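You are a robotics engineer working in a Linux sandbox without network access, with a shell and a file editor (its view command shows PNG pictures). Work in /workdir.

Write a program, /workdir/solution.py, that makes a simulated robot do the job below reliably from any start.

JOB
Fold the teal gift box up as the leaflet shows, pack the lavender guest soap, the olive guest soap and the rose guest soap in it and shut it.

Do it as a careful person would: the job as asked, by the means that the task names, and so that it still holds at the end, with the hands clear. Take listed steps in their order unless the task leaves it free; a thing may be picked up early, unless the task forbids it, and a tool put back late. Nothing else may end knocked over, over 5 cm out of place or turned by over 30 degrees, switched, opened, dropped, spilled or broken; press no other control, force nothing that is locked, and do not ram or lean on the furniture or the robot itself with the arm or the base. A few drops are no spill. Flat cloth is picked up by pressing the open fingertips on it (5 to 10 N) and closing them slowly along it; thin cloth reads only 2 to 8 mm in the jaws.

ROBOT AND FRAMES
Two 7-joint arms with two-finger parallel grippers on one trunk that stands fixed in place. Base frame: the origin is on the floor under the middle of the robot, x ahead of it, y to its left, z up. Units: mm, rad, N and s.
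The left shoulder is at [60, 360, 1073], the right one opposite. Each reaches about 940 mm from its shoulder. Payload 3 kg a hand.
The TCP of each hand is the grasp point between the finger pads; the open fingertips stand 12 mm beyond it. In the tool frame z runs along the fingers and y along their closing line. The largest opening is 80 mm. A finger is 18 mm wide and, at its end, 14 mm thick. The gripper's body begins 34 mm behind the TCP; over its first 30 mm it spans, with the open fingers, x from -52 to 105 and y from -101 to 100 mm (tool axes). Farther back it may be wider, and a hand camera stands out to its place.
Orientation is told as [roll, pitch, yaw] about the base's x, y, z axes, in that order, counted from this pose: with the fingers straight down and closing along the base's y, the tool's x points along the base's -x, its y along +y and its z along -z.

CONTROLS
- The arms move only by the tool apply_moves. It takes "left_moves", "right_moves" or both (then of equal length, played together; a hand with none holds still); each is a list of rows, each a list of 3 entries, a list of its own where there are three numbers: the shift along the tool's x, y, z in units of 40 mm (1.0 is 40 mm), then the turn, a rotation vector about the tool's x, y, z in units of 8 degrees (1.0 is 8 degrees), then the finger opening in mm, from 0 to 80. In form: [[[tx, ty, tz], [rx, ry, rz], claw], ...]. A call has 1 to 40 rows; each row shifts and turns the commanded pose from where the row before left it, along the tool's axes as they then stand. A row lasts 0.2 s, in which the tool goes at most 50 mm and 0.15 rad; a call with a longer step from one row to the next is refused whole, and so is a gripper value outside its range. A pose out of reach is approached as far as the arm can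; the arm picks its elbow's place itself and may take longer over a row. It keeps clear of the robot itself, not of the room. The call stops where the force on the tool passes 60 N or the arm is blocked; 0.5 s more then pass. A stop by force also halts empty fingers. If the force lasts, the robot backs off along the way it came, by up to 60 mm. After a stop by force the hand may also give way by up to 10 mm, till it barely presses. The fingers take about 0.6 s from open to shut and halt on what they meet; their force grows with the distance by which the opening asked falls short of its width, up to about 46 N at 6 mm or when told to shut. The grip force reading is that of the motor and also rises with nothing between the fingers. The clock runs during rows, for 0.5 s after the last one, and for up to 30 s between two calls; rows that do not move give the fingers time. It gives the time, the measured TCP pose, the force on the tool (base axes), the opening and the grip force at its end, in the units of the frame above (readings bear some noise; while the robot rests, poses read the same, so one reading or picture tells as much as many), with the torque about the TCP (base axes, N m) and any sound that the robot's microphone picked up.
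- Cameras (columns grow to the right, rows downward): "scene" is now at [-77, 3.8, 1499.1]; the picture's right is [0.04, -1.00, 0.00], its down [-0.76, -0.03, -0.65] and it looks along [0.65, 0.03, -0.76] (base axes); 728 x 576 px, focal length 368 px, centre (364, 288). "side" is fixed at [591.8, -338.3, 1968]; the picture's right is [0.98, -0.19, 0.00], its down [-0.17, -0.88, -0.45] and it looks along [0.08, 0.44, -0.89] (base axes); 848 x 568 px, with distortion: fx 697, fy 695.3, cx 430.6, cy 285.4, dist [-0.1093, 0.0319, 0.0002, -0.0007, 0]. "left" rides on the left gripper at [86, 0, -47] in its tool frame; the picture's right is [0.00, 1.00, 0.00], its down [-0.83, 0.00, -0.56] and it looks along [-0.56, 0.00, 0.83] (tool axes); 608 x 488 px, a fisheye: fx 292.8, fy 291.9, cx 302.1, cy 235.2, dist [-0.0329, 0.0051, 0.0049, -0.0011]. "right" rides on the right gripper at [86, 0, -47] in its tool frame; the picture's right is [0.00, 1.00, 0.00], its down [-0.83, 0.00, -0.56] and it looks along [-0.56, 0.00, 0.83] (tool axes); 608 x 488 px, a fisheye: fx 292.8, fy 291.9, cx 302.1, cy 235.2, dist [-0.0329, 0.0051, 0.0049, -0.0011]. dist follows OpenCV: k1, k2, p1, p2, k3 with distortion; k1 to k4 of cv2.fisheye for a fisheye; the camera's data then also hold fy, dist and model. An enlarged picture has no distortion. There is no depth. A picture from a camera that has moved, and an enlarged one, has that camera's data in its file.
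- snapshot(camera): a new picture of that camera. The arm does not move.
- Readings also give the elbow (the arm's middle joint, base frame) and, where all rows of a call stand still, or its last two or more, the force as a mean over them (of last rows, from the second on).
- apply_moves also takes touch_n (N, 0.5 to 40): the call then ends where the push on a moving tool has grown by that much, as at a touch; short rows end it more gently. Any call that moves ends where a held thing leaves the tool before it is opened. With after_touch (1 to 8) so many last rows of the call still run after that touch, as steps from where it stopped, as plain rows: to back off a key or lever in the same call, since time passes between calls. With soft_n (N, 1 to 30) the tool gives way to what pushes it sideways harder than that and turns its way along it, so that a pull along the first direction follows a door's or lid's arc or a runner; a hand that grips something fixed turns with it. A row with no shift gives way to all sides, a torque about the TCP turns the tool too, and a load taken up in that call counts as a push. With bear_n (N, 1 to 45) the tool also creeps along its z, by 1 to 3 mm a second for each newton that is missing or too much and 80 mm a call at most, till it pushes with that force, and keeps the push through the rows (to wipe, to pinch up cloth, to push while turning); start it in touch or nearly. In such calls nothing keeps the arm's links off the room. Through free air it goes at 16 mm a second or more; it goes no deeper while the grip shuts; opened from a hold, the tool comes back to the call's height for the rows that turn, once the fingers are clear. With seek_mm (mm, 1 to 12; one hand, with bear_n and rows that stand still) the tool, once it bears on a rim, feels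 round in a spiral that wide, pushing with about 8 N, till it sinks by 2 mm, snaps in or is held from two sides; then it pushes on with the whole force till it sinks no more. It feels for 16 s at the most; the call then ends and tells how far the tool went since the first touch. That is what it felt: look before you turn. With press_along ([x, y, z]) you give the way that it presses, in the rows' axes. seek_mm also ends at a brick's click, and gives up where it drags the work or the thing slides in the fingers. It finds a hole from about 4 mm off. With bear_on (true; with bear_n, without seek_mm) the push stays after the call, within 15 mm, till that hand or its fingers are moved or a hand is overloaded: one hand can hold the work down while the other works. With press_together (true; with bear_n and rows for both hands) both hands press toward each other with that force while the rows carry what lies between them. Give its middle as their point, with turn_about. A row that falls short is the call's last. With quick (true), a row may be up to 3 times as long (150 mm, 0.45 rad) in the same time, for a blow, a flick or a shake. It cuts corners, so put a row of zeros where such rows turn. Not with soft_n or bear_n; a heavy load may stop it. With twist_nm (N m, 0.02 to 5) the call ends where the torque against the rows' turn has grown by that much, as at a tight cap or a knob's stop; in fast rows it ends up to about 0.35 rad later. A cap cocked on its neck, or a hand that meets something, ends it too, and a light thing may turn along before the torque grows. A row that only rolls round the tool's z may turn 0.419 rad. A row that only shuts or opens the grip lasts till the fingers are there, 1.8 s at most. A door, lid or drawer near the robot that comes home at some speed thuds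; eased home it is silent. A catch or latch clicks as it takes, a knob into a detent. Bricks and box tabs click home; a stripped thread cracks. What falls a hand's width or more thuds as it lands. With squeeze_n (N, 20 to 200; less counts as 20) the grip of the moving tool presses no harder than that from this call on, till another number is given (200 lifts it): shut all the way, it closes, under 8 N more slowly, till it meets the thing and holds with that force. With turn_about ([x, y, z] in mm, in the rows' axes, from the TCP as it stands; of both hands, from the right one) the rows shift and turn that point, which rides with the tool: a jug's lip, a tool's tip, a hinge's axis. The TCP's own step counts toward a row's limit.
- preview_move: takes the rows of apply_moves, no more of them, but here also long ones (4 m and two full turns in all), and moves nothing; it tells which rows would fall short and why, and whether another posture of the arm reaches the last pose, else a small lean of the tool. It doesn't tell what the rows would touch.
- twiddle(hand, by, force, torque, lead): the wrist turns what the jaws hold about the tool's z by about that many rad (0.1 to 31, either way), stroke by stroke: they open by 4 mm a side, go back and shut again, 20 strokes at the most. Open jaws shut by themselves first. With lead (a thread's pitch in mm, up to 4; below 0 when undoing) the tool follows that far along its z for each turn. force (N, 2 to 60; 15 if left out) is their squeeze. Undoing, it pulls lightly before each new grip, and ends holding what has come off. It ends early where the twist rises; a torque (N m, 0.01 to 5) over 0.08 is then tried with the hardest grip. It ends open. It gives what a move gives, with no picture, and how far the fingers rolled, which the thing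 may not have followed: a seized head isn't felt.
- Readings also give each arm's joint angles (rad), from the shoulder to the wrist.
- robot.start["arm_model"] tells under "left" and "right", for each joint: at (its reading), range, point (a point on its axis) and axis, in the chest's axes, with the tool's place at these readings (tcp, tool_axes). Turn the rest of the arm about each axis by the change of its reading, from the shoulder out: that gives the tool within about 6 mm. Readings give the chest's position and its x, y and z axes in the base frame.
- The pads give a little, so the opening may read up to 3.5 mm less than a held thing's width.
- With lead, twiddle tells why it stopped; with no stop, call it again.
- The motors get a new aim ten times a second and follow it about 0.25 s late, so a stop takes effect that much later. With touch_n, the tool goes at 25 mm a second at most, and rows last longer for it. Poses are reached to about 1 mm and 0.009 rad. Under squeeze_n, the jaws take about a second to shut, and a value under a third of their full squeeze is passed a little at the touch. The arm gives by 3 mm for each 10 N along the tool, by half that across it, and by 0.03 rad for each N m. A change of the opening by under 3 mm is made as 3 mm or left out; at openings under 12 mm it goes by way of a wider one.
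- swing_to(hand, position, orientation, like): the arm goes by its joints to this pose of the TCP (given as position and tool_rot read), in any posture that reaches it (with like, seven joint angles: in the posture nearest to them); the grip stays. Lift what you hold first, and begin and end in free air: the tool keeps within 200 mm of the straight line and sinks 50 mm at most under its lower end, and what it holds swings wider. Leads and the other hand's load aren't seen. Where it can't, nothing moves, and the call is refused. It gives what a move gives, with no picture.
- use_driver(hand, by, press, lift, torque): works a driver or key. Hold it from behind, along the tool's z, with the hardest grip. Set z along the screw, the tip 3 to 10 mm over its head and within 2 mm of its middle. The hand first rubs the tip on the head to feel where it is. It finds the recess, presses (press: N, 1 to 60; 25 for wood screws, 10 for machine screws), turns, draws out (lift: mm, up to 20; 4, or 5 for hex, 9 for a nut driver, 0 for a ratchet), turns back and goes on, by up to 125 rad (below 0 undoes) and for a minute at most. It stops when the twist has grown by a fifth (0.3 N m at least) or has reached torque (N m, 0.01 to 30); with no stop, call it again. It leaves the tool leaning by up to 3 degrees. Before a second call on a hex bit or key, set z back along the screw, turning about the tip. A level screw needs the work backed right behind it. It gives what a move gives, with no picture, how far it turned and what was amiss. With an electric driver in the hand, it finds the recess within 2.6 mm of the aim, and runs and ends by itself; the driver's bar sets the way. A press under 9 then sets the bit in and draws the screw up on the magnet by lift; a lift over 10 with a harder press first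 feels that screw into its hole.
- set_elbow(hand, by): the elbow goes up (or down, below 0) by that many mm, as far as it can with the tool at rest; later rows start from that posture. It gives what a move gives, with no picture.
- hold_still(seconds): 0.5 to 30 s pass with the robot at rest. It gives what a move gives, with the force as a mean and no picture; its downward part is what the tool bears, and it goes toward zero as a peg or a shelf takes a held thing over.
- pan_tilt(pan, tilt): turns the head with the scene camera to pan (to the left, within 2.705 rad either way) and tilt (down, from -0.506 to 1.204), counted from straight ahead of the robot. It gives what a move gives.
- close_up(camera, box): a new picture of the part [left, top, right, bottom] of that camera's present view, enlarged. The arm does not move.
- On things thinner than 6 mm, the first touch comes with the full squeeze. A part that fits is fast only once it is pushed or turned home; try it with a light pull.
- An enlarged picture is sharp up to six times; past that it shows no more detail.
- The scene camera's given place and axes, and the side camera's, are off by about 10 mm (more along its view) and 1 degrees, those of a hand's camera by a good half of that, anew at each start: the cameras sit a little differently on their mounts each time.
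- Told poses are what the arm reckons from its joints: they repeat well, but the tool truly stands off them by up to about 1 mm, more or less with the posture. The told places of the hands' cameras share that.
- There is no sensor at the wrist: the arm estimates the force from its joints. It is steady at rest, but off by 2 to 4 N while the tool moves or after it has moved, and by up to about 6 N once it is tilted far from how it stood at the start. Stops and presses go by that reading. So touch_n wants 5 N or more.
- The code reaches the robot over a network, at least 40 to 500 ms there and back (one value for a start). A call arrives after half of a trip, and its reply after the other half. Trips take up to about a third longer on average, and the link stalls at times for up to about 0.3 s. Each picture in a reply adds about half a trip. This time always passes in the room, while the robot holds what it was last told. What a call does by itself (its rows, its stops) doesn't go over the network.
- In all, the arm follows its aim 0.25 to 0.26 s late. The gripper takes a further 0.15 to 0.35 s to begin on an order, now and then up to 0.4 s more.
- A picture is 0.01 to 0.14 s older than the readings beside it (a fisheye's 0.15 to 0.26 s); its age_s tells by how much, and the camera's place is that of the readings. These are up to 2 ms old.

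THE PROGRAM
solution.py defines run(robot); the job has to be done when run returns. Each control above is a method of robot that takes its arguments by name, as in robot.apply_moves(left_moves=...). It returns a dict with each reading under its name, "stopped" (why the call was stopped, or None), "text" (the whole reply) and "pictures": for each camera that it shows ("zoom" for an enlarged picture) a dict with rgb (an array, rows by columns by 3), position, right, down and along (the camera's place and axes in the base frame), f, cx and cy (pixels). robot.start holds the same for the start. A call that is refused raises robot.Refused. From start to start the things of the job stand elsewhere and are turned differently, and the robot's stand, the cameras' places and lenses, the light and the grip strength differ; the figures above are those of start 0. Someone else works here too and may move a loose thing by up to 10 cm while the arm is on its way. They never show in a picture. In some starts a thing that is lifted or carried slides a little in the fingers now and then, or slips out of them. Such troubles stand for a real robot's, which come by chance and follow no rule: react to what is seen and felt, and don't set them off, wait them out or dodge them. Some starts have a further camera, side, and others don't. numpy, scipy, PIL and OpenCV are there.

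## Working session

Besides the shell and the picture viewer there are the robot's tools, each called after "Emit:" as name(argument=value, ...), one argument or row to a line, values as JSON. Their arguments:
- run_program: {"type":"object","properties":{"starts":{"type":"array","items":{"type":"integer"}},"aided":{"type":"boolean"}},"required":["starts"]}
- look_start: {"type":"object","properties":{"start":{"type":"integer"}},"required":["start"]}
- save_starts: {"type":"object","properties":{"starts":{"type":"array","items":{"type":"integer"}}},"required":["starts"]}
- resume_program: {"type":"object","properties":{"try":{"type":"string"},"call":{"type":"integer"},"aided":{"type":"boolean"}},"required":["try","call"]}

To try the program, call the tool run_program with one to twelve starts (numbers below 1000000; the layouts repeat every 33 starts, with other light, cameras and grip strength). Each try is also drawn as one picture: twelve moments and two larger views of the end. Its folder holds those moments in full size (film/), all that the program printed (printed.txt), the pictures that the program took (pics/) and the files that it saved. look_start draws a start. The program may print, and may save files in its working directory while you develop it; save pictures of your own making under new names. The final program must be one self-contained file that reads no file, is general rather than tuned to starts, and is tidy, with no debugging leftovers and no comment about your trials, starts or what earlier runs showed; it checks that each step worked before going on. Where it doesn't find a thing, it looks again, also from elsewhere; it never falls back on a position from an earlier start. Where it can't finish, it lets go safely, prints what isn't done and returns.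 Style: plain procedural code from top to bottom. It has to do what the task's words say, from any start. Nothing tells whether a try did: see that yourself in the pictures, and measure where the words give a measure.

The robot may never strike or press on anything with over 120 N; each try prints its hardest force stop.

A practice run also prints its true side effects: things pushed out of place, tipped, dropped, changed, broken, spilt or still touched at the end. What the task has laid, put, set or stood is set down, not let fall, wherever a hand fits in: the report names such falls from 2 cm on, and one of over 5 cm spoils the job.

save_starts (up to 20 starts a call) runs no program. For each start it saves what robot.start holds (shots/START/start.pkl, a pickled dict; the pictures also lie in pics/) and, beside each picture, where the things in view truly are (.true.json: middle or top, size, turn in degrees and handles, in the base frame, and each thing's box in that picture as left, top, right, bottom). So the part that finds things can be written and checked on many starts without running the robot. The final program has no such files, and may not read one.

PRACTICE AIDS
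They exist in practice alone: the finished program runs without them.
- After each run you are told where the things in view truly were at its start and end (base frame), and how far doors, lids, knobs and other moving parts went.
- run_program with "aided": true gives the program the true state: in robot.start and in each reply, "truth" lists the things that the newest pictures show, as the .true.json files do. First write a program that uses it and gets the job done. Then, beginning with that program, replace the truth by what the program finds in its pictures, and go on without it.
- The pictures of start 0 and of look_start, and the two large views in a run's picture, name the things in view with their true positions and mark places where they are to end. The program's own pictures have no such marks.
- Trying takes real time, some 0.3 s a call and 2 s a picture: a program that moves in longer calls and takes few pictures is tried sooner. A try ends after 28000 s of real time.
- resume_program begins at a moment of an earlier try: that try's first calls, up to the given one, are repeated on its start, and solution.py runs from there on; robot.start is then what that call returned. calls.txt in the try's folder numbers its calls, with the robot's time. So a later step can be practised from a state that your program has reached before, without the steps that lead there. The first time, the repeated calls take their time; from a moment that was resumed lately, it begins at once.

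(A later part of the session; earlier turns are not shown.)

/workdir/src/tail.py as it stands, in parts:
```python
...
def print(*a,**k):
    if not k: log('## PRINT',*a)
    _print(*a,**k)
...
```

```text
truly, at the start (base frame, mm): teal gift box middle [551.0, 91.0, 745.0], turned 106.0 degrees; lavender guest soap middle [546.0, -267.0, 764.0], turned 70.0 degrees; teal gift box inside top [550.0, 91.0, 746.0], turned 106.0 degrees; olive guest soap middle [480.0, -239.0, 764.0], turned 67.0 degrees; rose guest soap middle [414.0, -211.0, 764.0], turned 64.0 degrees; soap drying board middle [480.0, -239.0, 748.0], turned 67.0 degrees; teal gift box front wall middle [634.0, 115.0, 745.0], turned to -0.0 degrees (shut 90.0, open 0.0); teal gift box wall top middle [660.0, 123.0, 745.0], turned to 0.0 degrees (shut 90.0, open 0.0); hand towel middle [443.0, -577.0, 1176.0], its own corners [[325.0, -554.0, 1048.0], [556.0, -613.0, 1050.0], [559.0, -590.0, 1058.0], [330.0, -544.0, 1059.0]], 6% lying open; teal gift box inner wall middle [686.0, 130.0, 745.0], turned to 0.0 degrees (shut 90.0, open 0.0); teal gift box right front ear middle [602.0, 231.0, 745.0], turned to -0.0 degrees (shut 90.0, open 0.0); teal gift box right side middle [518.0, 207.0, 745.0], turned to 0.0 degrees (shut 90.0, open 0.0); teal gift box left front ear middle [669.0, 0.0, 745.0], turned to -0.0 degrees (shut 90.0, open 0.0); teal gift box left lid wing middle [419.0, -61.0, 745.0], turned to 0.0 degrees (shut 90.0, open 0.0); teal gift box left side middle [585.0, -25.0, 745.0], turned to -0.0 degrees (shut 90.0, open 0.0); teal gift box left back ear middle [503.0, -48.0, 745.0], turned to 0.0 degrees (shut 90.0, open 0.0)
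truly, at the end (base frame, mm): teal gift box middle [627.0, -2.0, 745.0], turned -1.0 degrees; lavender guest soap middle [667.0, 5.0, 757.0], turned 89.0 degrees; teal gift box inside top [627.0, -1.0, 746.0], turned -1.0 degrees; olive guest soap middle [623.0, 6.0, 757.0], turned 89.0 degrees; rose guest soap middle [580.0, 7.0, 757.0], turned -92.0 degrees; hand towel middle [443.0, -577.0, 1176.0], its own corners [[325.0, -554.0, 1048.0], [556.0, -613.0, 1050.0], [559.0, -590.0, 1058.0], [330.0, -544.0, 1059.0]], 6% lying open; soap drying board middle [480.0, -239.0, 748.0], turned 67.0 degrees
truly, parts that move: teal gift box front wall turns from 90 (shut) to 0 (open) degrees: -0 at the start, -0 to 93.4 on the way, 89.4 at the end; teal gift box wall top turns from 90 (shut) to 0 (open) degrees: 0 at the start, 0 to 98.4 on the way, 92.7 at the end; teal gift box inner wall turns from 90 (shut) to 0 (open) degrees: 0 at the start, 0 to 107.8 on the way, 86.5 at the end; teal gift box right front ear turns from 90 (shut) to 0 (open) degrees: -0 at the start, -0 to 131.5 on the way, 89.6 at the end; teal gift box right side turns from 90 (shut) to 0 (open) degrees: 0 at the start, 0 to 133.6 on the way, 89.6 at the end; teal gift box left front ear turns from 90 (shut) to 0 (open) degrees: -0 at the start, -0 to 130.4 on the way, 89.6 at the end; teal gift box left lid wing turns from 90 (shut) to 0 (open) degrees: 0 at the start, -0.2 to 160.6 on the way, 93.9 at the end; teal gift box left side turns from 90 (shut) to 0 (open) degrees: -0 at the start, -0 to 132.4 on the way, 89.6 at the end
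The box is folded, packed and shut.

start 1040: the program ran to its end; ended at 1150 s after 540 calls; force stops 0; side effects: none; picture: runs/099_start1040/film.png
truly, at the start (base frame, mm): teal gift box middle [552.0, 159.0, 736.0], turned 18.0 degrees; lavender guest soap middle [504.0, -148.0, 755.0], turned -73.0 degrees; teal gift box inside top [552.0, 161.0, 737.0], turned 18.0 degrees; olive guest soap middle [574.0, -131.0, 755.0], turned -76.0 degrees; rose guest soap middle [644.0, -114.0, 755.0], turned -79.0 degrees; hand towel middle [588.0, -412.0, 1167.0], its own corners [[468.0, -430.0, 1039.0], [706.0, -408.0, 1041.0], [701.0, -386.0, 1049.0], [470.0, -418.0, 1050.0]], 6% lying open; teal gift box right side middle [667.0, 196.0, 736.0], turned to 0.0 degrees (shut 90.0, open 0.0); teal gift box right back ear middle [641.0, 277.0, 736.0], turned to 0.0 degrees (shut 90.0, open 0.0); teal gift box back wall middle [526.0, 241.0, 736.0], turned to -0.0 degrees (shut 90.0, open 0.0); teal gift box front wall middle [578.0, 78.0, 736.0], turned to -0.0 degrees (shut 90.0, open 0.0); teal gift box right front ear middle [694.0, 112.0, 736.0], turned to -0.0 degrees (shut 90.0, open 0.0); teal gift box wall top middle [586.0, 51.0, 736.0], turned to -0.0 degrees (shut 90.0, open 0.0); soap drying board middle [574.0, -131.0, 739.0], turned -76.0 degrees; teal gift box right lid wing middle [606.0, 354.0, 736.0], turned to 0.0 degrees (shut 90.0, open 0.0); teal gift box lid middle [502.0, 318.0, 736.0], turned to -0.0 degrees (shut 90.0, open 0.0); teal gift box inner wall middle [595.0, 26.0, 736.0], turned to -0.0 degrees (shut 90.0, open 0.0)
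truly, at the end (base frame, mm): teal gift box middle [511.0, 124.0, 736.0], turned 10.0 degrees; lavender guest soap middle [550.0, 139.0, 748.0], turned -81.0 degrees; teal gift box inside top [510.0, 126.0, 737.0], turned 10.0 degrees; olive guest soap middle [509.0, 132.0, 748.0], turned -81.0 degrees; rose guest soap middle [470.0, 126.0, 748.0], turned -81.0 degrees; hand towel middle [588.0, -412.0, 1167.0], its own corners [[468.0, -430.0, 1039.0], [706.0, -408.0, 1041.0], [701.0, -386.0, 1049.0], [470.0, -418.0, 1050.0]], 6% lying open; teal gift box left back ear middle [432.0, 170.0, 760.0], turned to 89.4 degrees (shut 90.0, open 0.0); teal gift box back wall middle [500.0, 186.0, 760.0], turned to 87.6 degrees (shut 90.0, open 0.0)
truly, parts that move: teal gift box right side turns from 90 (shut) to 0 (open) degrees: 0 at the start, 0 to 134.2 on the way, 89.8 at the end; teal gift box right back ear turns from 90 (shut) to 0 (open) degrees: 0 at the start, -0.2 to 150.1 on the way, 89.4 at the end; teal gift box back wall turns from 90 (shut) to 0 (open) degrees: -0 at the start, -0.5 to 90.5 on the way, 87.6 at the end; teal gift box front wall turns from 90 (shut) to 0 (open) degrees: -0 at the start, -0 to 94.1 on the way, 89.4 at the end; teal gift box right front ear turns from 90 (shut) to 0 (open) degrees: -0 at the start, -0.2 to 130.6 on the way, 89.6 at the end; teal gift box wall top turns from 90 (shut) to 0 (open) degrees: -0 at the start, -0 to 97.9 on the way, 92.4 at the end; teal gift box right lid wing turns from 90 (shut) to 0 (open) degrees: 0 at the start, 0 to 161.8 on the way, 93.4 at the end; teal gift box lid turns from 90 (shut) to 0 (open) degrees: -0 at the start, -0.2 to 95.4 on the way, 95.4 at the end
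The box is folded, packed and shut.

start 1041: the program ran to its end; ended at 1135 s after 548 calls; force stops 0; side effects: none; picture: runs/099_start1041/film.png
truly, at the start (base frame, mm): teal gift box middle [519.0, 292.0, 750.0], turned -7.0 degrees; lavender guest soap middle [468.0, -38.0, 769.0], turned -84.0 degrees; teal gift box inside top [520.0, 294.0, 751.0], turned -7.0 degrees; olive guest soap middle [540.0, -35.0, 769.0], turned -87.0 degrees; rose guest soap middle [612.0, -31.0, 769.0], turned -90.0 degrees; hand towel middle [693.0, -367.0, 1181.0], its own corners [[577.0, -400.0, 1053.0], [810.0, -348.0, 1055.0], [802.0, -326.0, 1063.0], [577.0, -389.0, 1064.0]], 6% lying open; teal gift box left side middle [400.0, 307.0, 750.0], turned to 0.0 degrees (shut 90.0, open 0.0); teal gift box left back ear middle [410.0, 392.0, 750.0], turned to 0.0 degrees (shut 90.0, open 0.0); teal gift box left front ear middle [389.0, 220.0, 750.0], turned to -0.0 degrees (shut 90.0, open 0.0); teal gift box back wall middle [530.0, 378.0, 750.0], turned to -0.0 degrees (shut 90.0, open 0.0); teal gift box front wall middle [509.0, 207.0, 750.0], turned to -0.0 degrees (shut 90.0, open 0.0); teal gift box wall top middle [506.0, 180.0, 750.0], turned to -0.0 degrees (shut 90.0, open 0.0); teal gift box left lid wing middle [431.0, 474.0, 750.0], turned to 0.0 degrees (shut 90.0, open 0.0); teal gift box inner wall middle [502.0, 153.0, 750.0], turned to -0.0 degrees (shut 90.0, open 0.0); teal gift box lid middle [540.0, 458.0, 750.0], turned to -0.0 degrees (shut 90.0, open 0.0); soap drying board middle [540.0, -35.0, 753.0], turned -87.0 degrees
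truly, at the end (base frame, mm): teal gift box middle [483.0, 204.0, 750.0], turned 13.0 degrees; lavender guest soap middle [523.0, 219.0, 762.0], turned -76.0 degrees; teal gift box inside top [483.0, 206.0, 751.0], turned 13.0 degrees; olive guest soap middle [482.0, 211.0, 762.0], turned -78.0 degrees; rose guest soap middle [442.0, 200.0, 762.0], turned -77.0 degrees; hand towel middle [693.0, -367.0, 1181.0], its own corners [[577.0, -400.0, 1053.0], [810.0, -348.0, 1055.0], [802.0, -326.0, 1063.0], [577.0, -389.0, 1064.0]], 6% lying open; teal gift box left back ear middle [402.0, 245.0, 774.0], turned to 89.4 degrees (shut 90.0, open 0.0); teal gift box back wall middle [469.0, 265.0, 774.0], turned to 87.6 degrees (shut 90.0, open 0.0); teal gift box right back ear middle [537.0, 277.0, 774.0], turned to 89.4 degrees (shut 90.0, open 0.0); teal gift box lid middle [481.0, 211.0, 795.0], turned to 95.5 degrees (shut 90.0, open 0.0); teal gift box left lid wing middle [393.0, 188.0, 777.0], turned to 92.6 degrees (shut 90.0, open 0.0); teal gift box left side middle [389.0, 182.0, 774.0], turned to 89.8 degrees (shut 90.0, open 0.0); teal gift box right lid wing middle [571.0, 231.0, 777.0], turned to 92.7 degrees (shut 90.0, open 0.0); teal gift box right side middle [577.0, 227.0, 774.0], turned to 89.8 degrees (shut 90.0, open 0.0); small yellow t-shirt middle [599.0, 719.0, 778.0], its own corners (two of the hem, then the upper outer ends) [[551.0, 690.0, 750.0], [547.0, 754.0, 750.0], [557.0, 807.0, 749.0], [646.0, 713.0, 749.0]], the middle of its top edge [575.0, 766.0, 781.0], 21% lying open; teal gift box wall top middle [497.0, 147.0, 798.0], turned to 93.6 degrees (shut 90.0, open 0.0)
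truly, parts that move: teal gift box left side turns from 90 (shut) to 0 (open) degrees: 0 at the start, 0 to 135.8 on the way, 89.8 at the end; teal gift box left back ear turns from 90 (shut) to 0 (open) degrees: 0 at the start, -2.7 to 148.5 on the way, 89.4 at the end; teal gift box left front ear turns from 90 (shut) to 0 (open) degrees: -0 at the start, -2.7 to 126.5 on the way, 89.6 at the end; teal gift box back wall turns from 90 (shut) to 0 (open) degrees: -0 at the start, -1.3 to 90.5 on the way, 87.6 at the end; teal gift box front wall turns from 90 (shut) to 0 (open) degrees: -0 at the start, -0 to 90.5 on the way, 89.4 at the end; teal gift box wall top turns from 90 (shut) to 0 (open) degrees: -0 at the start, -0 to 98.3 on the way, 93.6 at the end; teal gift box left lid wing turns from 90 (shut) to 0 (open) degrees: 0 at the start, 0 to 159.1 on the way, 92.6 at the end; teal gift box inner wall turns from 90 (shut) to 0 (open) degrees: -0 at the start, -0 to 101.3 on the way, 85.5 at the end
pack_soap: the fingers did not get down beside the olive soap
The box is folded, packed and shut.

start 1042: the program ran to its end; ended at 731 s after 378 calls; force stops 0; side effects: none; picture: runs/099_start1042/film.png
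truly, at the start (base frame, mm): teal gift box middle [578.0, 254.0, 747.0], turned 20.0 degrees; lavender guest soap middle [659.0, -68.0, 766.0], turned -35.0 degrees; teal gift box inside top [578.0, 256.0, 748.0], turned 20.0 degrees; olive guest soap middle [703.0, -11.0, 766.0], turned -38.0 degrees; rose guest soap middle [747.0, 46.0, 766.0], turned -41.0 degrees; hand towel middle [744.0, -344.0, 1178.0], its own corners [[627.0, -376.0, 1050.0], [861.0, -327.0, 1052.0], [854.0, -305.0, 1060.0], [628.0, -364.0, 1061.0]], 6% lying open; teal gift box back wall middle [550.0, 335.0, 747.0], turned to -0.0 degrees (shut 90.0, open 0.0); soap drying board middle [703.0, -11.0, 750.0], turned -38.0 degrees; teal gift box left back ear middle [436.0, 294.0, 747.0], turned to 0.0 degrees (shut 90.0, open 0.0); teal gift box left side middle [465.0, 214.0, 747.0], turned to 0.0 degrees (shut 90.0, open 0.0); teal gift box lid middle [523.0, 411.0, 747.0], turned to -0.0 degrees (shut 90.0, open 0.0); teal gift box front wall middle [607.0, 173.0, 747.0], turned to -0.0 degrees (shut 90.0, open 0.0); teal gift box left lid wing middle [418.0, 377.0, 747.0], turned to 0.0 degrees (shut 90.0, open 0.0); teal gift box left front ear middle [494.0, 131.0, 747.0], turned to -0.0 degrees (shut 90.0, open 0.0); teal gift box wall top middle [616.0, 148.0, 747.0], turned to -0.0 degrees (shut 90.0, open 0.0); teal gift box right back ear middle [663.0, 375.0, 747.0], turned to 0.0 degrees (shut 90.0, open 0.0)
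truly, at the end (base frame, mm): teal gift box middle [507.0, 266.0, 747.0], turned -78.0 degrees; lavender guest soap middle [659.0, -68.0, 766.0], turned -35.0 degrees; teal gift box inside top [508.0, 267.0, 748.0], turned -78.0 degrees; olive guest soap middle [703.0, -11.0, 766.0], turned -38.0 degrees; rose guest soap middle [747.0, 46.0, 766.0], turned -41.0 degrees; teal gift box left back ear middle [548.0, 355.0, 777.0], turned to 87.0 degrees (shut 90.0, open 0.0); teal gift box back wall middle [591.0, 285.0, 747.0], turned to 0.0 degrees (shut 90.0, open 0.0); teal gift box right back ear middle [581.0, 205.0, 776.0], turned to 87.9 degrees (shut 90.0, open 0.0); teal gift box lid middle [669.0, 302.0, 747.0], turned to 0.0 degrees (shut 90.0, open 0.0); teal gift box inner wall middle [370.0, 236.0, 746.0], turned to -0.5 degrees (shut 90.0, open 0.0); teal gift box right front ear middle [454.0, 177.0, 776.0], turned to 64.6 degrees (shut 90.0, open 0.0); teal gift box left side middle [485.0, 367.0, 770.0], turned to 74.1 degrees (shut 90.0, open 0.0); teal gift box wall top middle [396.0, 242.0, 747.0], turned to -0.8 degrees (shut 90.0, open 0.0); teal gift box left lid wing middle [648.0, 410.0, 747.0], turned to 0.0 degrees (shut 90.0, open 0.0); teal gift box front wall middle [423.0, 248.0, 747.0], turned to 0.0 degrees (shut 90.0, open 0.0); teal gift box right side middle [529.0, 167.0, 770.0], turned to 76.5 degrees (shut 90.0, open 0.0)
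truly, parts that move: teal gift box back wall turns from 90 (shut) to 0 (open) degrees: -0 at the start, -0 to -0 on the way, 0 at the end; teal gift box left back ear turns from 90 (shut) to 0 (open) degrees: 0 at the start, -1.6 to 149.1 on the way, 87 at the end; teal gift box left side turns from 90 (shut) to 0 (open) degrees: 0 at the start, 0 to 135.1 on the way, 74.1 at the end; teal gift box lid turns from 90 (shut) to 0 (open) degrees: -0 at the start, -0 to -0 on the way, 0 at the end; teal gift box front wall turns from 90 (shut) to 0 (open) degrees: -0 at the start, -0 to -0 on the way, 0 at the end; teal gift box left lid wing turns from 90 (shut) to 0 (open) degrees: 0 at the start, 0 to 0 on the way, 0 at the end; teal gift box left front ear turns from 90 (shut) to 0 (open) degrees: -0 at the start, -1.7 to 128 on the way, 64.5 at the end; teal gift box wall top turns from 90 (shut) to 0 (open) degrees: -0 at the start, -0.8 to -0 on the way, -0.8 at the end
roll_front: the fingers did not catch the card's edge
roll_front: the fingers did not catch the card's edge
roll_front: the fingers did not catch the card's edge
roll_front: the fingers did not catch the card's edge
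Not done: rolling the front wall, turning the box, folding the back wall, laying the lid on the table, folding a wing, folding a wing, folding the flap, standing the box on its floor, packing the lavender soap, packing the olive soap, packing the rose soap, checking that all soaps are in, shutting the lid

start 1043: the program ran to its end; ended at 1115 s after 524 calls; force stops 0; side effects: none; picture: runs/099_start1043/film.png
truly, at the start (base frame, mm): teal gift box middle [657.0, 231.0, 742.0], turned -84.0 degrees; lavender guest soap middle [650.0, -64.0, 761.0], turned -83.0 degrees; teal gift box inside top [659.0, 231.0, 744.0], turned -84.0 degrees; olive guest soap middle [721.0, -59.0, 761.0], turned -86.0 degrees; rose guest soap middle [793.0, -54.0, 761.0], turned -89.0 degrees; teal gift box left front ear middle [557.0, 341.0, 742.0], turned to -0.0 degrees (shut 90.0, open 0.0); teal gift box inner wall middle [518.0, 215.0, 742.0], turned to -0.0 degrees (shut 90.0, open 0.0); teal gift box wall top middle [545.0, 218.0, 742.0], turned to -0.0 degrees (shut 90.0, open 0.0); teal gift box front wall middle [572.0, 221.0, 742.0], turned to -0.0 degrees (shut 90.0, open 0.0); teal gift box left side middle [644.0, 351.0, 742.0], turned to 0.0 degrees (shut 90.0, open 0.0); teal gift box right front ear middle [584.0, 102.0, 742.0], turned to -0.0 degrees (shut 90.0, open 0.0); soap drying board middle [721.0, -59.0, 746.0], turned -86.0 degrees; teal gift box left back ear middle [728.0, 360.0, 742.0], turned to 0.0 degrees (shut 90.0, open 0.0); teal gift box back wall middle [742.0, 241.0, 742.0], turned to -0.0 degrees (shut 90.0, open 0.0); teal gift box right side middle [670.0, 111.0, 742.0], turned to 0.0 degrees (shut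 90.0, open 0.0); hand towel middle [742.0, -385.0, 1174.0], its own corners [[623.0, -405.0, 1045.0], [860.0, -379.0, 1047.0], [855.0, -356.0, 1056.0], [625.0, -394.0, 1057.0]], 6% lying open
truly, at the end (base frame, mm): teal gift box middle [579.0, 136.0, 742.0], turned 3.0 degrees; lavender guest soap middle [618.0, 146.0, 754.0], turned -88.0 degrees; teal gift box inside top [579.0, 138.0, 744.0], turned 3.0 degrees; olive guest soap middle [574.0, 144.0, 754.0], turned -88.0 degrees; rose guest soap middle [531.0, 140.0, 754.0], turned 93.0 degrees; hand towel middle [742.0, -385.0, 1174.0], its own corners [[623.0, -405.0, 1045.0], [860.0, -379.0, 1047.0], [855.0, -356.0, 1056.0], [625.0, -394.0, 1057.0]], 6% lying open; teal gift box left back ear middle [506.0, 191.0, 766.0], turned to 89.5 degrees (shut 90.0, open 0.0)
truly, parts that move: teal gift box left front ear turns from 90 (shut) to 0 (open) degrees: -0 at the start, -0.9 to 128.9 on the way, 89.6 at the end; teal gift box inner wall turns from 90 (shut) to 0 (open) degrees: -0 at the start, -1.2 to 112.8 on the way, 87.4 at the end; teal gift box wall top turns from 90 (shut) to 0 (open) degrees: -0 at the start, -0.9 to 98.4 on the way, 91.8 at the end; teal gift box front wall turns from 90 (shut) to 0 (open) degrees: -0 at the start, -0 to 90.5 on the way, 89.4 at the end; teal gift box left side turns from 90 (shut) to 0 (open) degrees: 0 at the start, 0 to 134.6 on the way, 89.8 at the end; teal gift box right front ear turns from 90 (shut) to 0 (open) degrees: -0 at the start, -0 to 129.7 on the way, 89.6 at the end; teal gift box left back ear turns from 90 (shut) to 0 (open) degrees: 0 at the start, -0.8 to 149.6 on the way, 89.5 at the end; teal gift box back wall turns from 90 (shut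) to 0 (open) degrees: -0 at the start, -0.6 to 90.5 on the way, 87.6 at the end
The box is folded, packed and shut.

start 1044: the program ran to its end; ended at 1270 s after 557 calls; force stops 0; side effects: none; picture: runs/099_start1044/film.png
truly, at the start (base frame, mm): teal gift box middle [580.0, 299.0, 742.0], turned -113.0 degrees; lavender guest soap middle [620.0, -80.0, 761.0], turned -10.0 degrees; teal gift box inside top [582.0, 299.0, 744.0], turned -113.0 degrees; olive guest soap middle [636.0, -10.0, 761.0], turned -13.0 degrees; rose guest soap middle [653.0, 60.0, 761.0], turned -16.0 degrees; teal gift box right front ear middle [453.0, 222.0, 742.0], turned to -0.0 degrees (shut 90.0, open 0.0); teal gift box front wall middle [501.0, 332.0, 742.0], turned to -0.0 degrees (shut 90.0, open 0.0); teal gift box wall top middle [475.0, 343.0, 742.0], turned to -0.0 degrees (shut 90.0, open 0.0); teal gift box right side middle [534.0, 188.0, 742.0], turned to 0.0 degrees (shut 90.0, open 0.0); teal gift box inner wall middle [451.0, 353.0, 742.0], turned to -0.0 degrees (shut 90.0, open 0.0); hand towel middle [645.0, -321.0, 1173.0], its own corners [[525.0, -337.0, 1045.0], [763.0, -320.0, 1047.0], [759.0, -297.0, 1055.0], [527.0, -326.0, 1057.0]], 6% lying open; soap drying board middle [636.0, -10.0, 746.0], turned -13.0 degrees; teal gift box right back ear middle [612.0, 155.0, 742.0], turned to 0.0 degrees (shut 90.0, open 0.0); teal gift box back wall middle [659.0, 266.0, 742.0], turned to -0.0 degrees (shut 90.0, open 0.0); teal gift box left front ear middle [545.0, 444.0, 742.0], turned to -0.0 degrees (shut 90.0, open 0.0); teal gift box left side middle [626.0, 411.0, 742.0], turned to 0.0 degrees (shut 90.0, open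 0.0)
truly, at the end (base frame, mm): teal gift box middle [512.0, 204.0, 742.0], turned 5.0 degrees; lavender guest soap middle [553.0, 216.0, 754.0], turned -85.0 degrees; teal gift box inside top [512.0, 206.0, 744.0], turned 5.0 degrees; olive guest soap middle [511.0, 212.0, 754.0], turned -85.0 degrees; rose guest soap middle [472.0, 208.0, 754.0], turned 94.0 degrees; hand towel middle [645.0, -321.0, 1173.0], its own corners [[525.0, -337.0, 1045.0], [763.0, -320.0, 1047.0], [759.0, -297.0, 1055.0], [527.0, -326.0, 1057.0]], 6% lying open; teal gift box left back ear middle [438.0, 256.0, 766.0], turned to 89.8 degrees (shut 90.0, open 0.0); teal gift box back wall middle [507.0, 265.0, 766.0], turned to 90.3 degrees (shut 90.0, open 0.0); teal gift box left lid wing middle [421.0, 199.0, 770.0], turned to 94.2 degrees (shut 90.0, open 0.0); teal gift box left side middle [416.0, 196.0, 766.0], turned to 89.4 degrees (shut 90.0, open 0.0); teal gift box lid middle [512.0, 209.0, 788.0], turned to 92.3 degrees (shut 90.0, open 0.0); teal gift box right back ear middle [577.0, 268.0, 766.0], turned to 89.8 degrees (shut 90.0, open 0.0)
truly, parts that move: teal gift box right front ear turns from 90 (shut) to 0 (open) degrees: -0 at the start, -0 to 132.4 on the way, 89.6 at the end; teal gift box front wall turns from 90 (shut) to 0 (open) degrees: -0 at the start, -0 to 95.1 on the way, 89.4 at the end; teal gift box wall top turns from 90 (shut) to 0 (open) degrees: -0 at the start, -0.9 to 90.5 on the way, 89.8 at the end; teal gift box right side turns from 90 (shut) to 0 (open) degrees: 0 at the start, 0 to 132.5 on the way, 89.4 at the end; teal gift box inner wall turns from 90 (shut) to 0 (open) degrees: -0 at the start, -0.9 to 118.5 on the way, 89.4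 at the end; teal gift box right back ear turns from 90 (shut) to 0 (open) degrees: 0 at the start, 0 to 148.9 on the way, 89.8 at the end; teal gift box back wall turns from 90 (shut) to 0 (open) degrees: -0 at the start, -0.6 to 90.5 on the way, 90.3 at the end; teal gift box left front ear turns from 90 (shut) to 0 (open) degrees: -0 at the start, -0 to 131.8 on the way, 89.6 at the end
The box is folded, packed and shut.

start 1045: the program ran to its end; ended at 1116 s after 528 calls; force stops 0; side effects: none; picture: runs/099_start1045/film.png
truly, at the start (base frame, mm): teal gift box middle [651.0, 140.0, 751.0], turned -52.0 degrees; lavender guest soap middle [664.0, -139.0, 770.0], turned -70.0 degrees; teal gift box inside top [653.0, 141.0, 752.0], turned -52.0 degrees; olive guest soap middle [733.0, -118.0, 770.0], turned -73.0 degrees; rose guest soap middle [801.0, -97.0, 770.0], turned -76.0 degrees; hand towel middle [680.0, -446.0, 1182.0], its own corners [[561.0, -468.0, 1054.0], [798.0, -438.0, 1056.0], [792.0, -416.0, 1064.0], [563.0, -457.0, 1065.0]], 6% lying open; soap drying board middle [733.0, -118.0, 754.0], turned -73.0 degrees; teal gift box left front ear middle [508.0, 182.0, 751.0], turned to -0.0 degrees (shut 90.0, open 0.0); teal gift box left side middle [577.0, 236.0, 751.0], turned to 0.0 degrees (shut 90.0, open 0.0); teal gift box right front ear middle [656.0, -8.0, 751.0], turned to -0.0 degrees (shut 90.0, open 0.0); teal gift box front wall middle [584.0, 88.0, 751.0], turned to -0.0 degrees (shut 90.0, open 0.0); teal gift box wall top middle [562.0, 71.0, 751.0], turned to -0.0 degrees (shut 90.0, open 0.0); teal gift box inner wall middle [541.0, 54.0, 751.0], turned to -0.0 degrees (shut 90.0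, open 0.0); teal gift box left back ear middle [645.0, 288.0, 751.0], turned to 0.0 degrees (shut 90.0, open 0.0); teal gift box back wall middle [719.0, 193.0, 751.0], turned to -0.0 degrees (shut 90.0, open 0.0); teal gift box right side middle [726.0, 45.0, 751.0], turned to 0.0 degrees (shut 90.0, open 0.0)
truly, at the end (base frame, mm): teal gift box middle [544.0, 124.0, 751.0], turned 5.0 degrees; lavender guest soap middle [585.0, 134.0, 763.0], turned -87.0 degrees; teal gift box inside top [544.0, 126.0, 752.0], turned 5.0 degrees; olive guest soap middle [543.0, 131.0, 763.0], turned -86.0 degrees; rose guest soap middle [502.0, 129.0, 763.0], turned 93.0 degrees; hand towel middle [680.0, -446.0, 1182.0], its own corners [[561.0, -468.0, 1054.0], [798.0, -438.0, 1056.0], [792.0, -416.0, 1064.0], [563.0, -457.0, 1065.0]], 6% lying open; teal gift box left back ear middle [470.0, 177.0, 775.0], turned to 89.4 degrees (shut 90.0, open 0.0)
truly, parts that move: teal gift box left front ear turns from 90 (shut) to 0 (open) degrees: -0 at the start, -0.1 to 128.5 on the way, 89.6 at the end; teal gift box left side turns from 90 (shut) to 0 (open) degrees: 0 at the start, 0 to 134.2 on the way, 89.8 at the end; teal gift box right front ear turns from 90 (shut) to 0 (open) degrees: -0 at the start, -0 to 131.1 on the way, 89.6 at the end; teal gift box front wall turns from 90 (shut) to 0 (open) degrees: -0 at the start, -0 to 90.5 on the way, 89.4 at the end; teal gift box wall top turns from 90 (shut) to 0 (open) degrees: -0 at the start, -1.3 to 97.9 on the way, 91.9 at the end; teal gift box inner wall turns from 90 (shut) to 0 (open) degrees: -0 at the start, -1.9 to 111.1 on the way, 87.3 at the end; teal gift box left back ear turns from 90 (shut) to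 0 (open) degrees: 0 at the start, -0.1 to 147.4 on the way, 89.4 at the end; teal gift box back wall turns from 90 (shut) to 0 (open) degrees: -0 at the start, -0.6 to 90.6 on the way, 87.6 at the end
pack_soap: the fingers did not get the olive soap
The box is folded, packed and shut.

start 1046: the program ran to its end; ended at 1135 s after 523 calls; force stops 0; side effects: none; picture: runs/099_start1046/film.png
truly, at the start (base frame, mm): teal gift box middle [644.0, 248.0, 734.0], turned -87.0 degrees; lavender guest soap middle [740.0, 0.0, 753.0], turned 163.0 degrees; teal gift box inside top [645.0, 248.0, 735.0], turned -87.0 degrees; olive guest soap middle [715.0, -68.0, 753.0], turned 160.0 degrees; rose guest soap middle [690.0, -135.0, 753.0], turned 157.0 degrees; teal gift box inner wall middle [504.0, 240.0, 734.0], turned to -0.0 degrees (shut 90.0, open 0.0); teal gift box wall top middle [531.0, 241.0, 734.0], turned to -0.0 degrees (shut 90.0, open 0.0); soap drying board middle [715.0, -68.0, 737.0], turned 160.0 degrees; teal gift box front wall middle [558.0, 243.0, 734.0], turned to -0.0 degrees (shut 90.0, open 0.0); teal gift box right front ear middle [563.0, 122.0, 734.0], turned to -0.0 degrees (shut 90.0, open 0.0); hand towel middle [666.0, -391.0, 1165.0], its own corners [[546.0, -408.0, 1037.0], [784.0, -388.0, 1039.0], [779.0, -365.0, 1047.0], [548.0, -396.0, 1048.0]], 6% lying open; teal gift box left front ear middle [550.0, 363.0, 734.0], turned to -0.0 degrees (shut 90.0, open 0.0); teal gift box right side middle [650.0, 127.0, 734.0], turned to 0.0 degrees (shut 90.0, open 0.0); teal gift box left side middle [637.0, 368.0, 734.0], turned to 0.0 degrees (shut 90.0, open 0.0); teal gift box back wall middle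 [729.0, 252.0, 734.0], turned to -0.0 degrees (shut 90.0, open 0.0); teal gift box right back ear middle [735.0, 132.0, 734.0], turned to 0.0 degrees (shut 90.0, open 0.0)
truly, at the end (base frame, mm): teal gift box middle [553.0, 135.0, 734.0], turned 5.0 degrees; lavender guest soap middle [593.0, 144.0, 746.0], turned 94.0 degrees; teal gift box inside top [553.0, 137.0, 735.0], turned 5.0 degrees; olive guest soap middle [552.0, 141.0, 746.0], turned 94.0 degrees; rose guest soap middle [510.0, 139.0, 746.0], turned 94.0 degrees; hand towel middle [666.0, -391.0, 1165.0], its own corners [[546.0, -408.0, 1037.0], [784.0, -388.0, 1039.0], [779.0, -365.0, 1047.0], [548.0, -396.0, 1048.0]], 6% lying open; teal gift box left back ear middle [478.0, 188.0, 758.0], turned to 89.4 degrees (shut 90.0, open 0.0)
truly, parts that move: teal gift box inner wall turns from 90 (shut) to 0 (open) degrees: -0 at the start, -1.2 to 112.4 on the way, 87.3 at the end; teal gift box wall top turns from 90 (shut) to 0 (open) degrees: -0 at the start, -0.8 to 98.5 on the way, 91.9 at the end; teal gift box front wall turns from 90 (shut) to 0 (open) degrees: -0 at the start, -0 to 90.6 on the way, 89.4 at the end; teal gift box right front ear turns from 90 (shut) to 0 (open) degrees: -0 at the start, -1 to 130.2 on the way, 89.6 at the end; teal gift box left front ear turns from 90 (shut) to 0 (open) degrees: -0 at the start, -0.9 to 126.2 on the way, 89.6 at the end; teal gift box right side turns from 90 (shut) to 0 (open) degrees: 0 at the start, 0 to 134.7 on the way, 89.8 at the end; teal gift box left side turns from 90 (shut) to 0 (open) degrees: 0 at the start, 0 to 134.7 on the way, 89.8 at the end; teal gift box back wall turns from 90 (shut) to 0 (open) degrees: -0 at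 the start, -0.5 to 90.5 on the way, 87.6 at the end
The box is folded, packed and shut.

start 1047: the program ran to its end; ended at 1073 s after 532 calls; force stops 0; side effects: none; picture: runs/099_start1047/film.png
truly, at the start (base frame, mm): teal gift box middle [554.0, 115.0, 750.0], turned -106.0 degrees; lavender guest soap middle [486.0, -263.0, 769.0], turned -18.0 degrees; teal gift box inside top [556.0, 114.0, 751.0], turned -106.0 degrees; olive guest soap middle [511.0, -196.0, 769.0], turned -21.0 degrees; rose guest soap middle [537.0, -128.0, 769.0], turned -24.0 degrees; teal gift box left side middle [587.0, 231.0, 750.0], turned to 0.0 degrees (shut 90.0, open 0.0); teal gift box left back ear middle [669.0, 207.0, 750.0], turned to 0.0 degrees (shut 90.0, open 0.0); teal gift box left front ear middle [503.0, 255.0, 750.0], turned to -0.0 degrees (shut 90.0, open 0.0); hand towel middle [557.0, -469.0, 1181.0], its own corners [[436.0, -474.0, 1053.0], [675.0, -479.0, 1055.0], [672.0, -456.0, 1063.0], [439.0, -463.0, 1064.0]], 6% lying open; teal gift box left lid wing middle [747.0, 173.0, 750.0], turned to 0.0 degrees (shut 90.0, open 0.0); teal gift box back wall middle [636.0, 91.0, 750.0], turned to -0.0 degrees (shut 90.0, open 0.0); soap drying board middle [511.0, -196.0, 753.0], turned -21.0 degrees; teal gift box front wall middle [472.0, 138.0, 750.0], turned to -0.0 degrees (shut 90.0, open 0.0); teal gift box wall top middle [445.0, 146.0, 750.0], turned to -0.0 degrees (shut 90.0, open 0.0); teal gift box lid middle [714.0, 69.0, 750.0], turned to -0.0 degrees (shut 90.0, open 0.0); teal gift box inner wall middle [419.0, 153.0, 750.0], turned to -0.0 degrees (shut 90.0, open 0.0)
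truly, at the end (base frame, mm): teal gift box middle [531.0, 127.0, 750.0], turned 10.0 degrees; lavender guest soap middle [571.0, 140.0, 762.0], turned -80.0 degrees; teal gift box inside top [530.0, 128.0, 751.0], turned 10.0 degrees; olive guest soap middle [530.0, 133.0, 762.0], turned -81.0 degrees; rose guest soap middle [488.0, 125.0, 762.0], turned -81.0 degrees; hand towel middle [557.0, -469.0, 1181.0], its own corners [[436.0, -474.0, 1053.0], [675.0, -479.0, 1055.0], [672.0, -456.0, 1063.0], [439.0, -463.0, 1064.0]], 6% lying open; soap drying board middle [511.0, -196.0, 753.0], turned -21.0 degrees; teal gift box left back ear middle [452.0, 173.0, 774.0], turned to 89.4 degrees (shut 90.0, open 0.0); teal gift box back wall middle [520.0, 188.0, 774.0], turned to 87.6 degrees (shut 90.0, open 0.0)
truly, parts that move: teal gift box left side turns from 90 (shut) to 0 (open) degrees: 0 at the start, 0 to 133.3 on the way, 89.8 at the end; teal gift box left back ear turns from 90 (shut) to 0 (open) degrees: 0 at the start, 0 to 150.3 on the way, 89.4 at the end; teal gift box left front ear turns from 90 (shut) to 0 (open) degrees: -0 at the start, -0 to 129.1 on the way, 89.6 at the end; teal gift box left lid wing turns from 90 (shut) to 0 (open) degrees: 0 at the start, 0 to 160.9 on the way, 93.6 at the end; teal gift box back wall turns from 90 (shut) to 0 (open) degrees: -0 at the start, -0.6 to 90.5 on the way, 87.6 at the end; teal gift box front wall turns from 90 (shut) to 0 (open) degrees: -0 at the start, -0 to 93.4 on the way, 89.4 at the end; teal gift box wall top turns from 90 (shut) to 0 (open) degrees: -0 at the start, -0 to 98.3 on the way, 93.7 at the end; teal gift box lid turns from 90 (shut) to 0 (open) degrees: -0 at the start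, -0.5 to 95.7 on the way, 95.7 at the end
The box is folded, packed and shut.
```

View /workdir/runs/099_start1042/film.png

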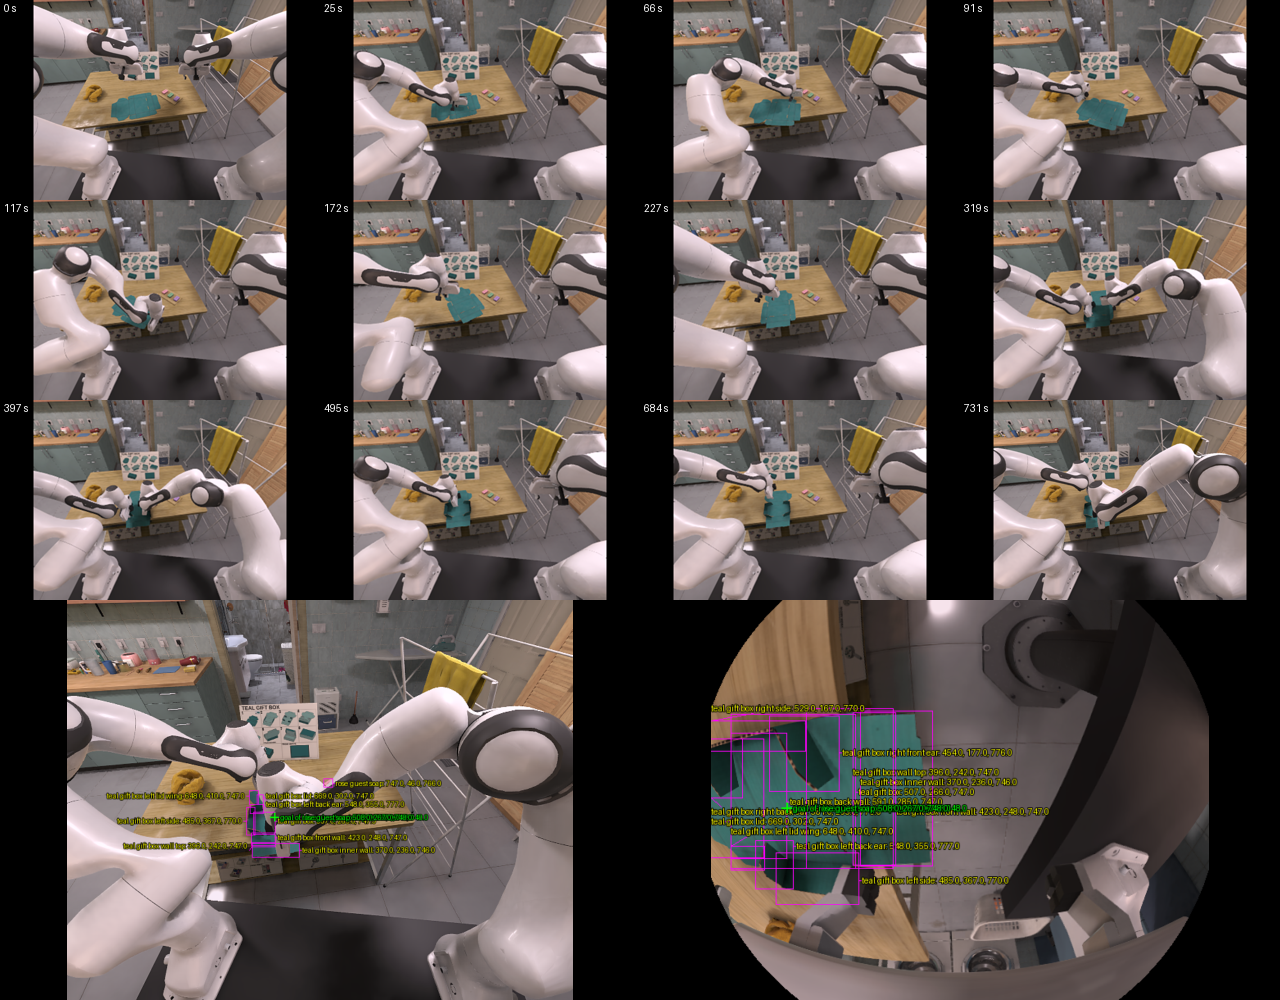

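```bash
cd /workdir && cat > dev/calls.py <<'F'
import re,sys
L=[l.split() for l in open(f'runs/{sys.argv[1]}/calls.txt')]
t0=0; out=[]
for n,t,_,k in L:
    t=float(t); c={'apply_moves':'','swing_to':'S','close_up':'C','hold_still':'H','snapshot':'P'}[k]
    out.append(f"\n[{n}]C" if c=='C' else f"{c}{t-t0:.1f}"); t0=t
txt=' '.join(out); print(re.sub(r'(\n\[\d+\]C )+(?=\n)','',txt))
F
python dev/calls.py 099_start1042; echo; python dev/calls.py 099_start1036; ls runs/099_start1042/pics | tail -n 4
```

```text
1.4 2.8 S6.0 1.4 S1.2 1.0 P0.0 
[8]C 1.5 S2.2 1.0 4.3 0.8 2.8 1.6 1.9 P0.1 2.2 P0.1 5.2 P0.1 S4.1 1.6 
[37]C 3.2 S2.7 1.5 2.5 0.8 6.0 0.9 1.9 S2.8 2.0 
[48]C 3.3 S3.0 1.4 2.5 0.9 6.0 0.8 1.8 S3.2 1.6 
[59]C 4.1 S3.0 1.6 4.1 0.8 4.4 0.8 1.8 S2.7 1.8 
[70]C 2.8 S1.6 1.4 2.7 0.8 6.0 0.8 1.7 S1.8 2.2 
[81]C 3.1 S2.5 1.4 3.0 0.8 6.0 0.8 1.9 S2.1 1.6 
[92]C 3.4 S3.0 1.6 2.8 0.7 6.0 0.8 1.8 S3.0 2.7 
[103]C 4.0 S3.4 1.6 3.2 0.7 4.4 0.9 1.8 S2.9 2.3 
[114]C 2.3 S4.7 1.0 P0.1 S5.2 1.4 
[121]C 1.9 S2.2 1.2 P0.1 2.9 2.8 1.8 1.7 S1.5 1.4 2.4 0.8 1.8 3.6 1.2 3.2 6.1 H6.6 1.4 1.0 1.9 1.8 S2.4 1.6 S2.9 2.2 
[148]C 2.6 S2.5 1.4 2.5 1.7 1.6 S2.4 1.6 2.8 0.8 2.0 3.6 1.2 3.2 6.1 H6.6 1.4 1.2 1.8 1.0 S2.5 1.5 S2.7 2.2 
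[173]C 3.2 S2.8 1.6 3.1 1.8 1.1 S2.1 1.2 2.5 3.4 1.2 2.8 H5.5 2.2 1.8 1.6 2.0 2.6 3.3 1.4 2.0 1.4 1.8 1.5 1.0 1.2 1.9 S2.6 1.4 S2.8 2.2 
[205]C 3.5 S2.4 1.5 2.6 1.8 1.8 S2.3 1.4 2.5 3.4 1.2 2.8 H5.5 2.2 1.8 1.6 2.0 2.5 3.4 1.4 2.0 1.4 1.8 1.5 1.3 1.8 0.9 S2.5 1.6 S2.9 2.2 
[237]C 3.6 S2.6 1.3 2.4 1.8 2.3 S2.4 1.6 1.6 0.9 1.8 2.1 1.4 1.4 1.8 0.8 1.8 1.3 2.2 1.4 3.9 0.8 1.8 1.5 1.6 1.4 1.2 1.6 0.8 1.6 0.8 0.8 S2.6 1.8 S2.4 2.0 
[274]C 3.8 S2.6 1.4 2.3 1.8 2.1 S2.4 1.6 3.4 0.8 1.8 1.4 1.3 1.4 3.4 0.8 1.8 1.6 1.4 1.4 3.3 0.8 1.9 1.6 1.6 1.4 1.1 1.6 0.8 1.6 0.8 0.7 S2.6 1.6 S2.4 2.0 
[311]C 3.6 S2.6 1.4 2.6 1.8 1.6 S2.4 2.4 3.9 0.8 1.8 1.6 1.3 1.4 3.2 0.8 1.8 1.6 1.4 1.3 3.4 0.9 1.8 1.5 1.6 1.6 1.2 1.6 0.8 1.5 0.8 0.8 S2.6 1.8 S2.4 2.0 
[348]C 3.6 S2.6 1.4 2.6 1.8 2.0 S2.4 1.6 2.7 0.8 1.7 1.4 1.4 1.4 3.4 0.8 1.8 1.5 1.4 1.4 3.2 0.8 1.8 1.5 1.6 1.6 1.2 1.6 0.8 1.6

1.6 2.9 S7.4 1.5 S1.1 1.3 P0.2 
[8]C 2.0 S2.9 1.4 4.3 1.0 2.7 1.7 2.0 P0.2 2.1 P0.2 5.0 P0.1 S4.8 2.1 
[31]C 3.3 S3.0 1.8 3.1 0.8 6.1 0.9 1.8 S3.0 2.0 
[42]C 3.1 S3.2 1.5 2.7 0.8 6.1 0.9 1.8 S2.6 1.6 
[53]C 3.7 S3.1 1.7 2.9 0.8 6.1 0.9 1.9 S2.9 2.8 
[64]C 4.4 S3.1 2.4 2.8 0.9 4.4 1.0 1.9 S3.1 2.2 
[75]C 4.0 S3.7 1.7 2.4 0.9 6.1 0.9 1.9 S3.2 2.1 
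[86]C 3.1 S3.1 1.5 2.8 0.9 4.4 0.9 1.9 S2.9 1.6 
[97]C 2.4 S5.0 1.0 P0.2 S5.3 1.7 
[104]C 2.7 S2.3 2.0 P0.1 2.8 2.9 1.9 1.7 S2.2 1.6 2.8 0.8 1.9 3.7 1.3 4.0 6.3 H6.7 1.4 0.9 1.0 1.9 S2.8 1.9 S2.7 2.3 
[131]C 3.6 S3.8 1.5 2.6 1.9 1.7 S2.2 1.7 2.9 0.9 1.8 3.7 1.3 4.0 6.3 H6.7 1.6 1.0 1.9 1.1 S3.0 1.6 S2.7 2.3 
[156]C 3.4 S2.7 1.7 2.8 1.9 1.4 S2.6 1.2 2.7 3.5 1.6 2.7 H5.7 2.3 1.8 1.7 2.1 2.6 3.5 1.4 1.9 2.2 2.1 1.7 1.0 1.3 1.9 S3.8 1.7 S2.6 2.3 
[188]C 3.8 S2.9 1.5 2.7 1.9 2.4 S2.3 2.2 2.7 3.4 1.3 2.9 H5.6 2.3 1.9 1.7 2.2 2.6 3.6 1.5 1.9 1.5 1.8 1.7 1.3 1.9 1.0 S3.0 1.9 S2.6 2.3 
[220]C 3.7 S3.1 1.9 2.7 1.9 1.7 S2.3 1.7 3.4 0.9 1.9 4.7 1.6 3.6 4.1 5.7 1.7 1.9 1.7 1.9 2.1 2.6 0.9 0.9 1.8 1.5 2.4 0.9 0.9 2.0 2.8 1.8 1.4 2.2 1.6 1.7 1.7 1.5 1.7 1.3 1.4 1.1 S3.1 1.6 S2.5 2.3 
[267]C 4.1 S2.6 1.1 2.3 1.3 5.5 1.2 1.5 1.1 1.3 2.9 1.9 H4.7 1.3 1.5 S3.2 2.2 
[285]C 2.7 S2.9 1.5 2.3 1.4 5.9 H3.7 5.8 1.3 1.5 1.9 1.6 3.1 1.9 H4.6 1.3 2.3 S4.3 2.1 
[305]C 3.5 S4.7 2.1 2.2 1.3 5.9 1.2 1.5 1.3 S3.5 2.3 
[317]C 2.7 S3.1 2.1 2.8 1.8 2.1 S1.8 1.9 2.6 0.9 1.9 3.6 1.3 1.2 7.3 H5.6 1.7 1.7 1.4 2.5 S2.8 1.7 S3.0 2.1 
[342]C 2.9 S2.8 1.8 2.4 1.9 1.6 S2.3 2.0 3.1 0.9 1.8 3.7 1.3 1.1 7.3 H5.6 1.7 1.4 2.5 1.7 S2.6 1.6 S2.5 2.1 
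[367]C 3.1 S2.5 1.9 2.4 1.9 1.7 S2.8 2.8 2.7 0.9 1.8 3.7 2.0 1.1 5.7 H1.7 1.2 1.3 1.3 2.5 1.8 S2.5 1.9 S2.8 2.1 
[393]C 3.3 S3.1 1.5 2.5 1.8 5.9 1.3 1.6 2.1 1.6 2.8 1.9 H4.7 1.3 2.6 S4.6 2.1 
[414]C 3.0 S2.6 1.7 P0.2 1.5 0.9 2.6 1.8 1.5 1.0 2.5 2.7 3.7 
[428]C 1.6 1.5 1.2 1.3 2.1 S2.6 2.1 
[440]C 2.2 S2.4 1.7 P0.2 1.5 1.1 2.6 1.8 1.5 1.0 2.5 2.5 3.6 
[454]C 1.4 1.7 1.2 1.3 2.1 S2.4 2.1 
[466]C 2.2 S2.3 1.7 P0.1 1.6 1.0 2.6 1.8 1.6 1.1 2.5 2.4 3.7 
[480]C 1.2 1.7 1.2 1.3 2.1 S2.3 2.0 
[498]C 2.7 S4.6 1.3 1.6 2.6 1.8 1.3 S2.1 1.9 6.8 2.6 0.9 1.5 1.9 3.4 4.7 1.5 2.1 S3.8 1.9 1.6 H6.7 4.5 2.2 H3.7 0.8 S2.9 1.7 
[527]C 2.5 S3.0 1.2 2.9 H4.7 2.4 H3.7 S3.0 2.3 
[537]C
355_zoom.json
355_zoom.png
394_zoom.json
394_zoom.png
```

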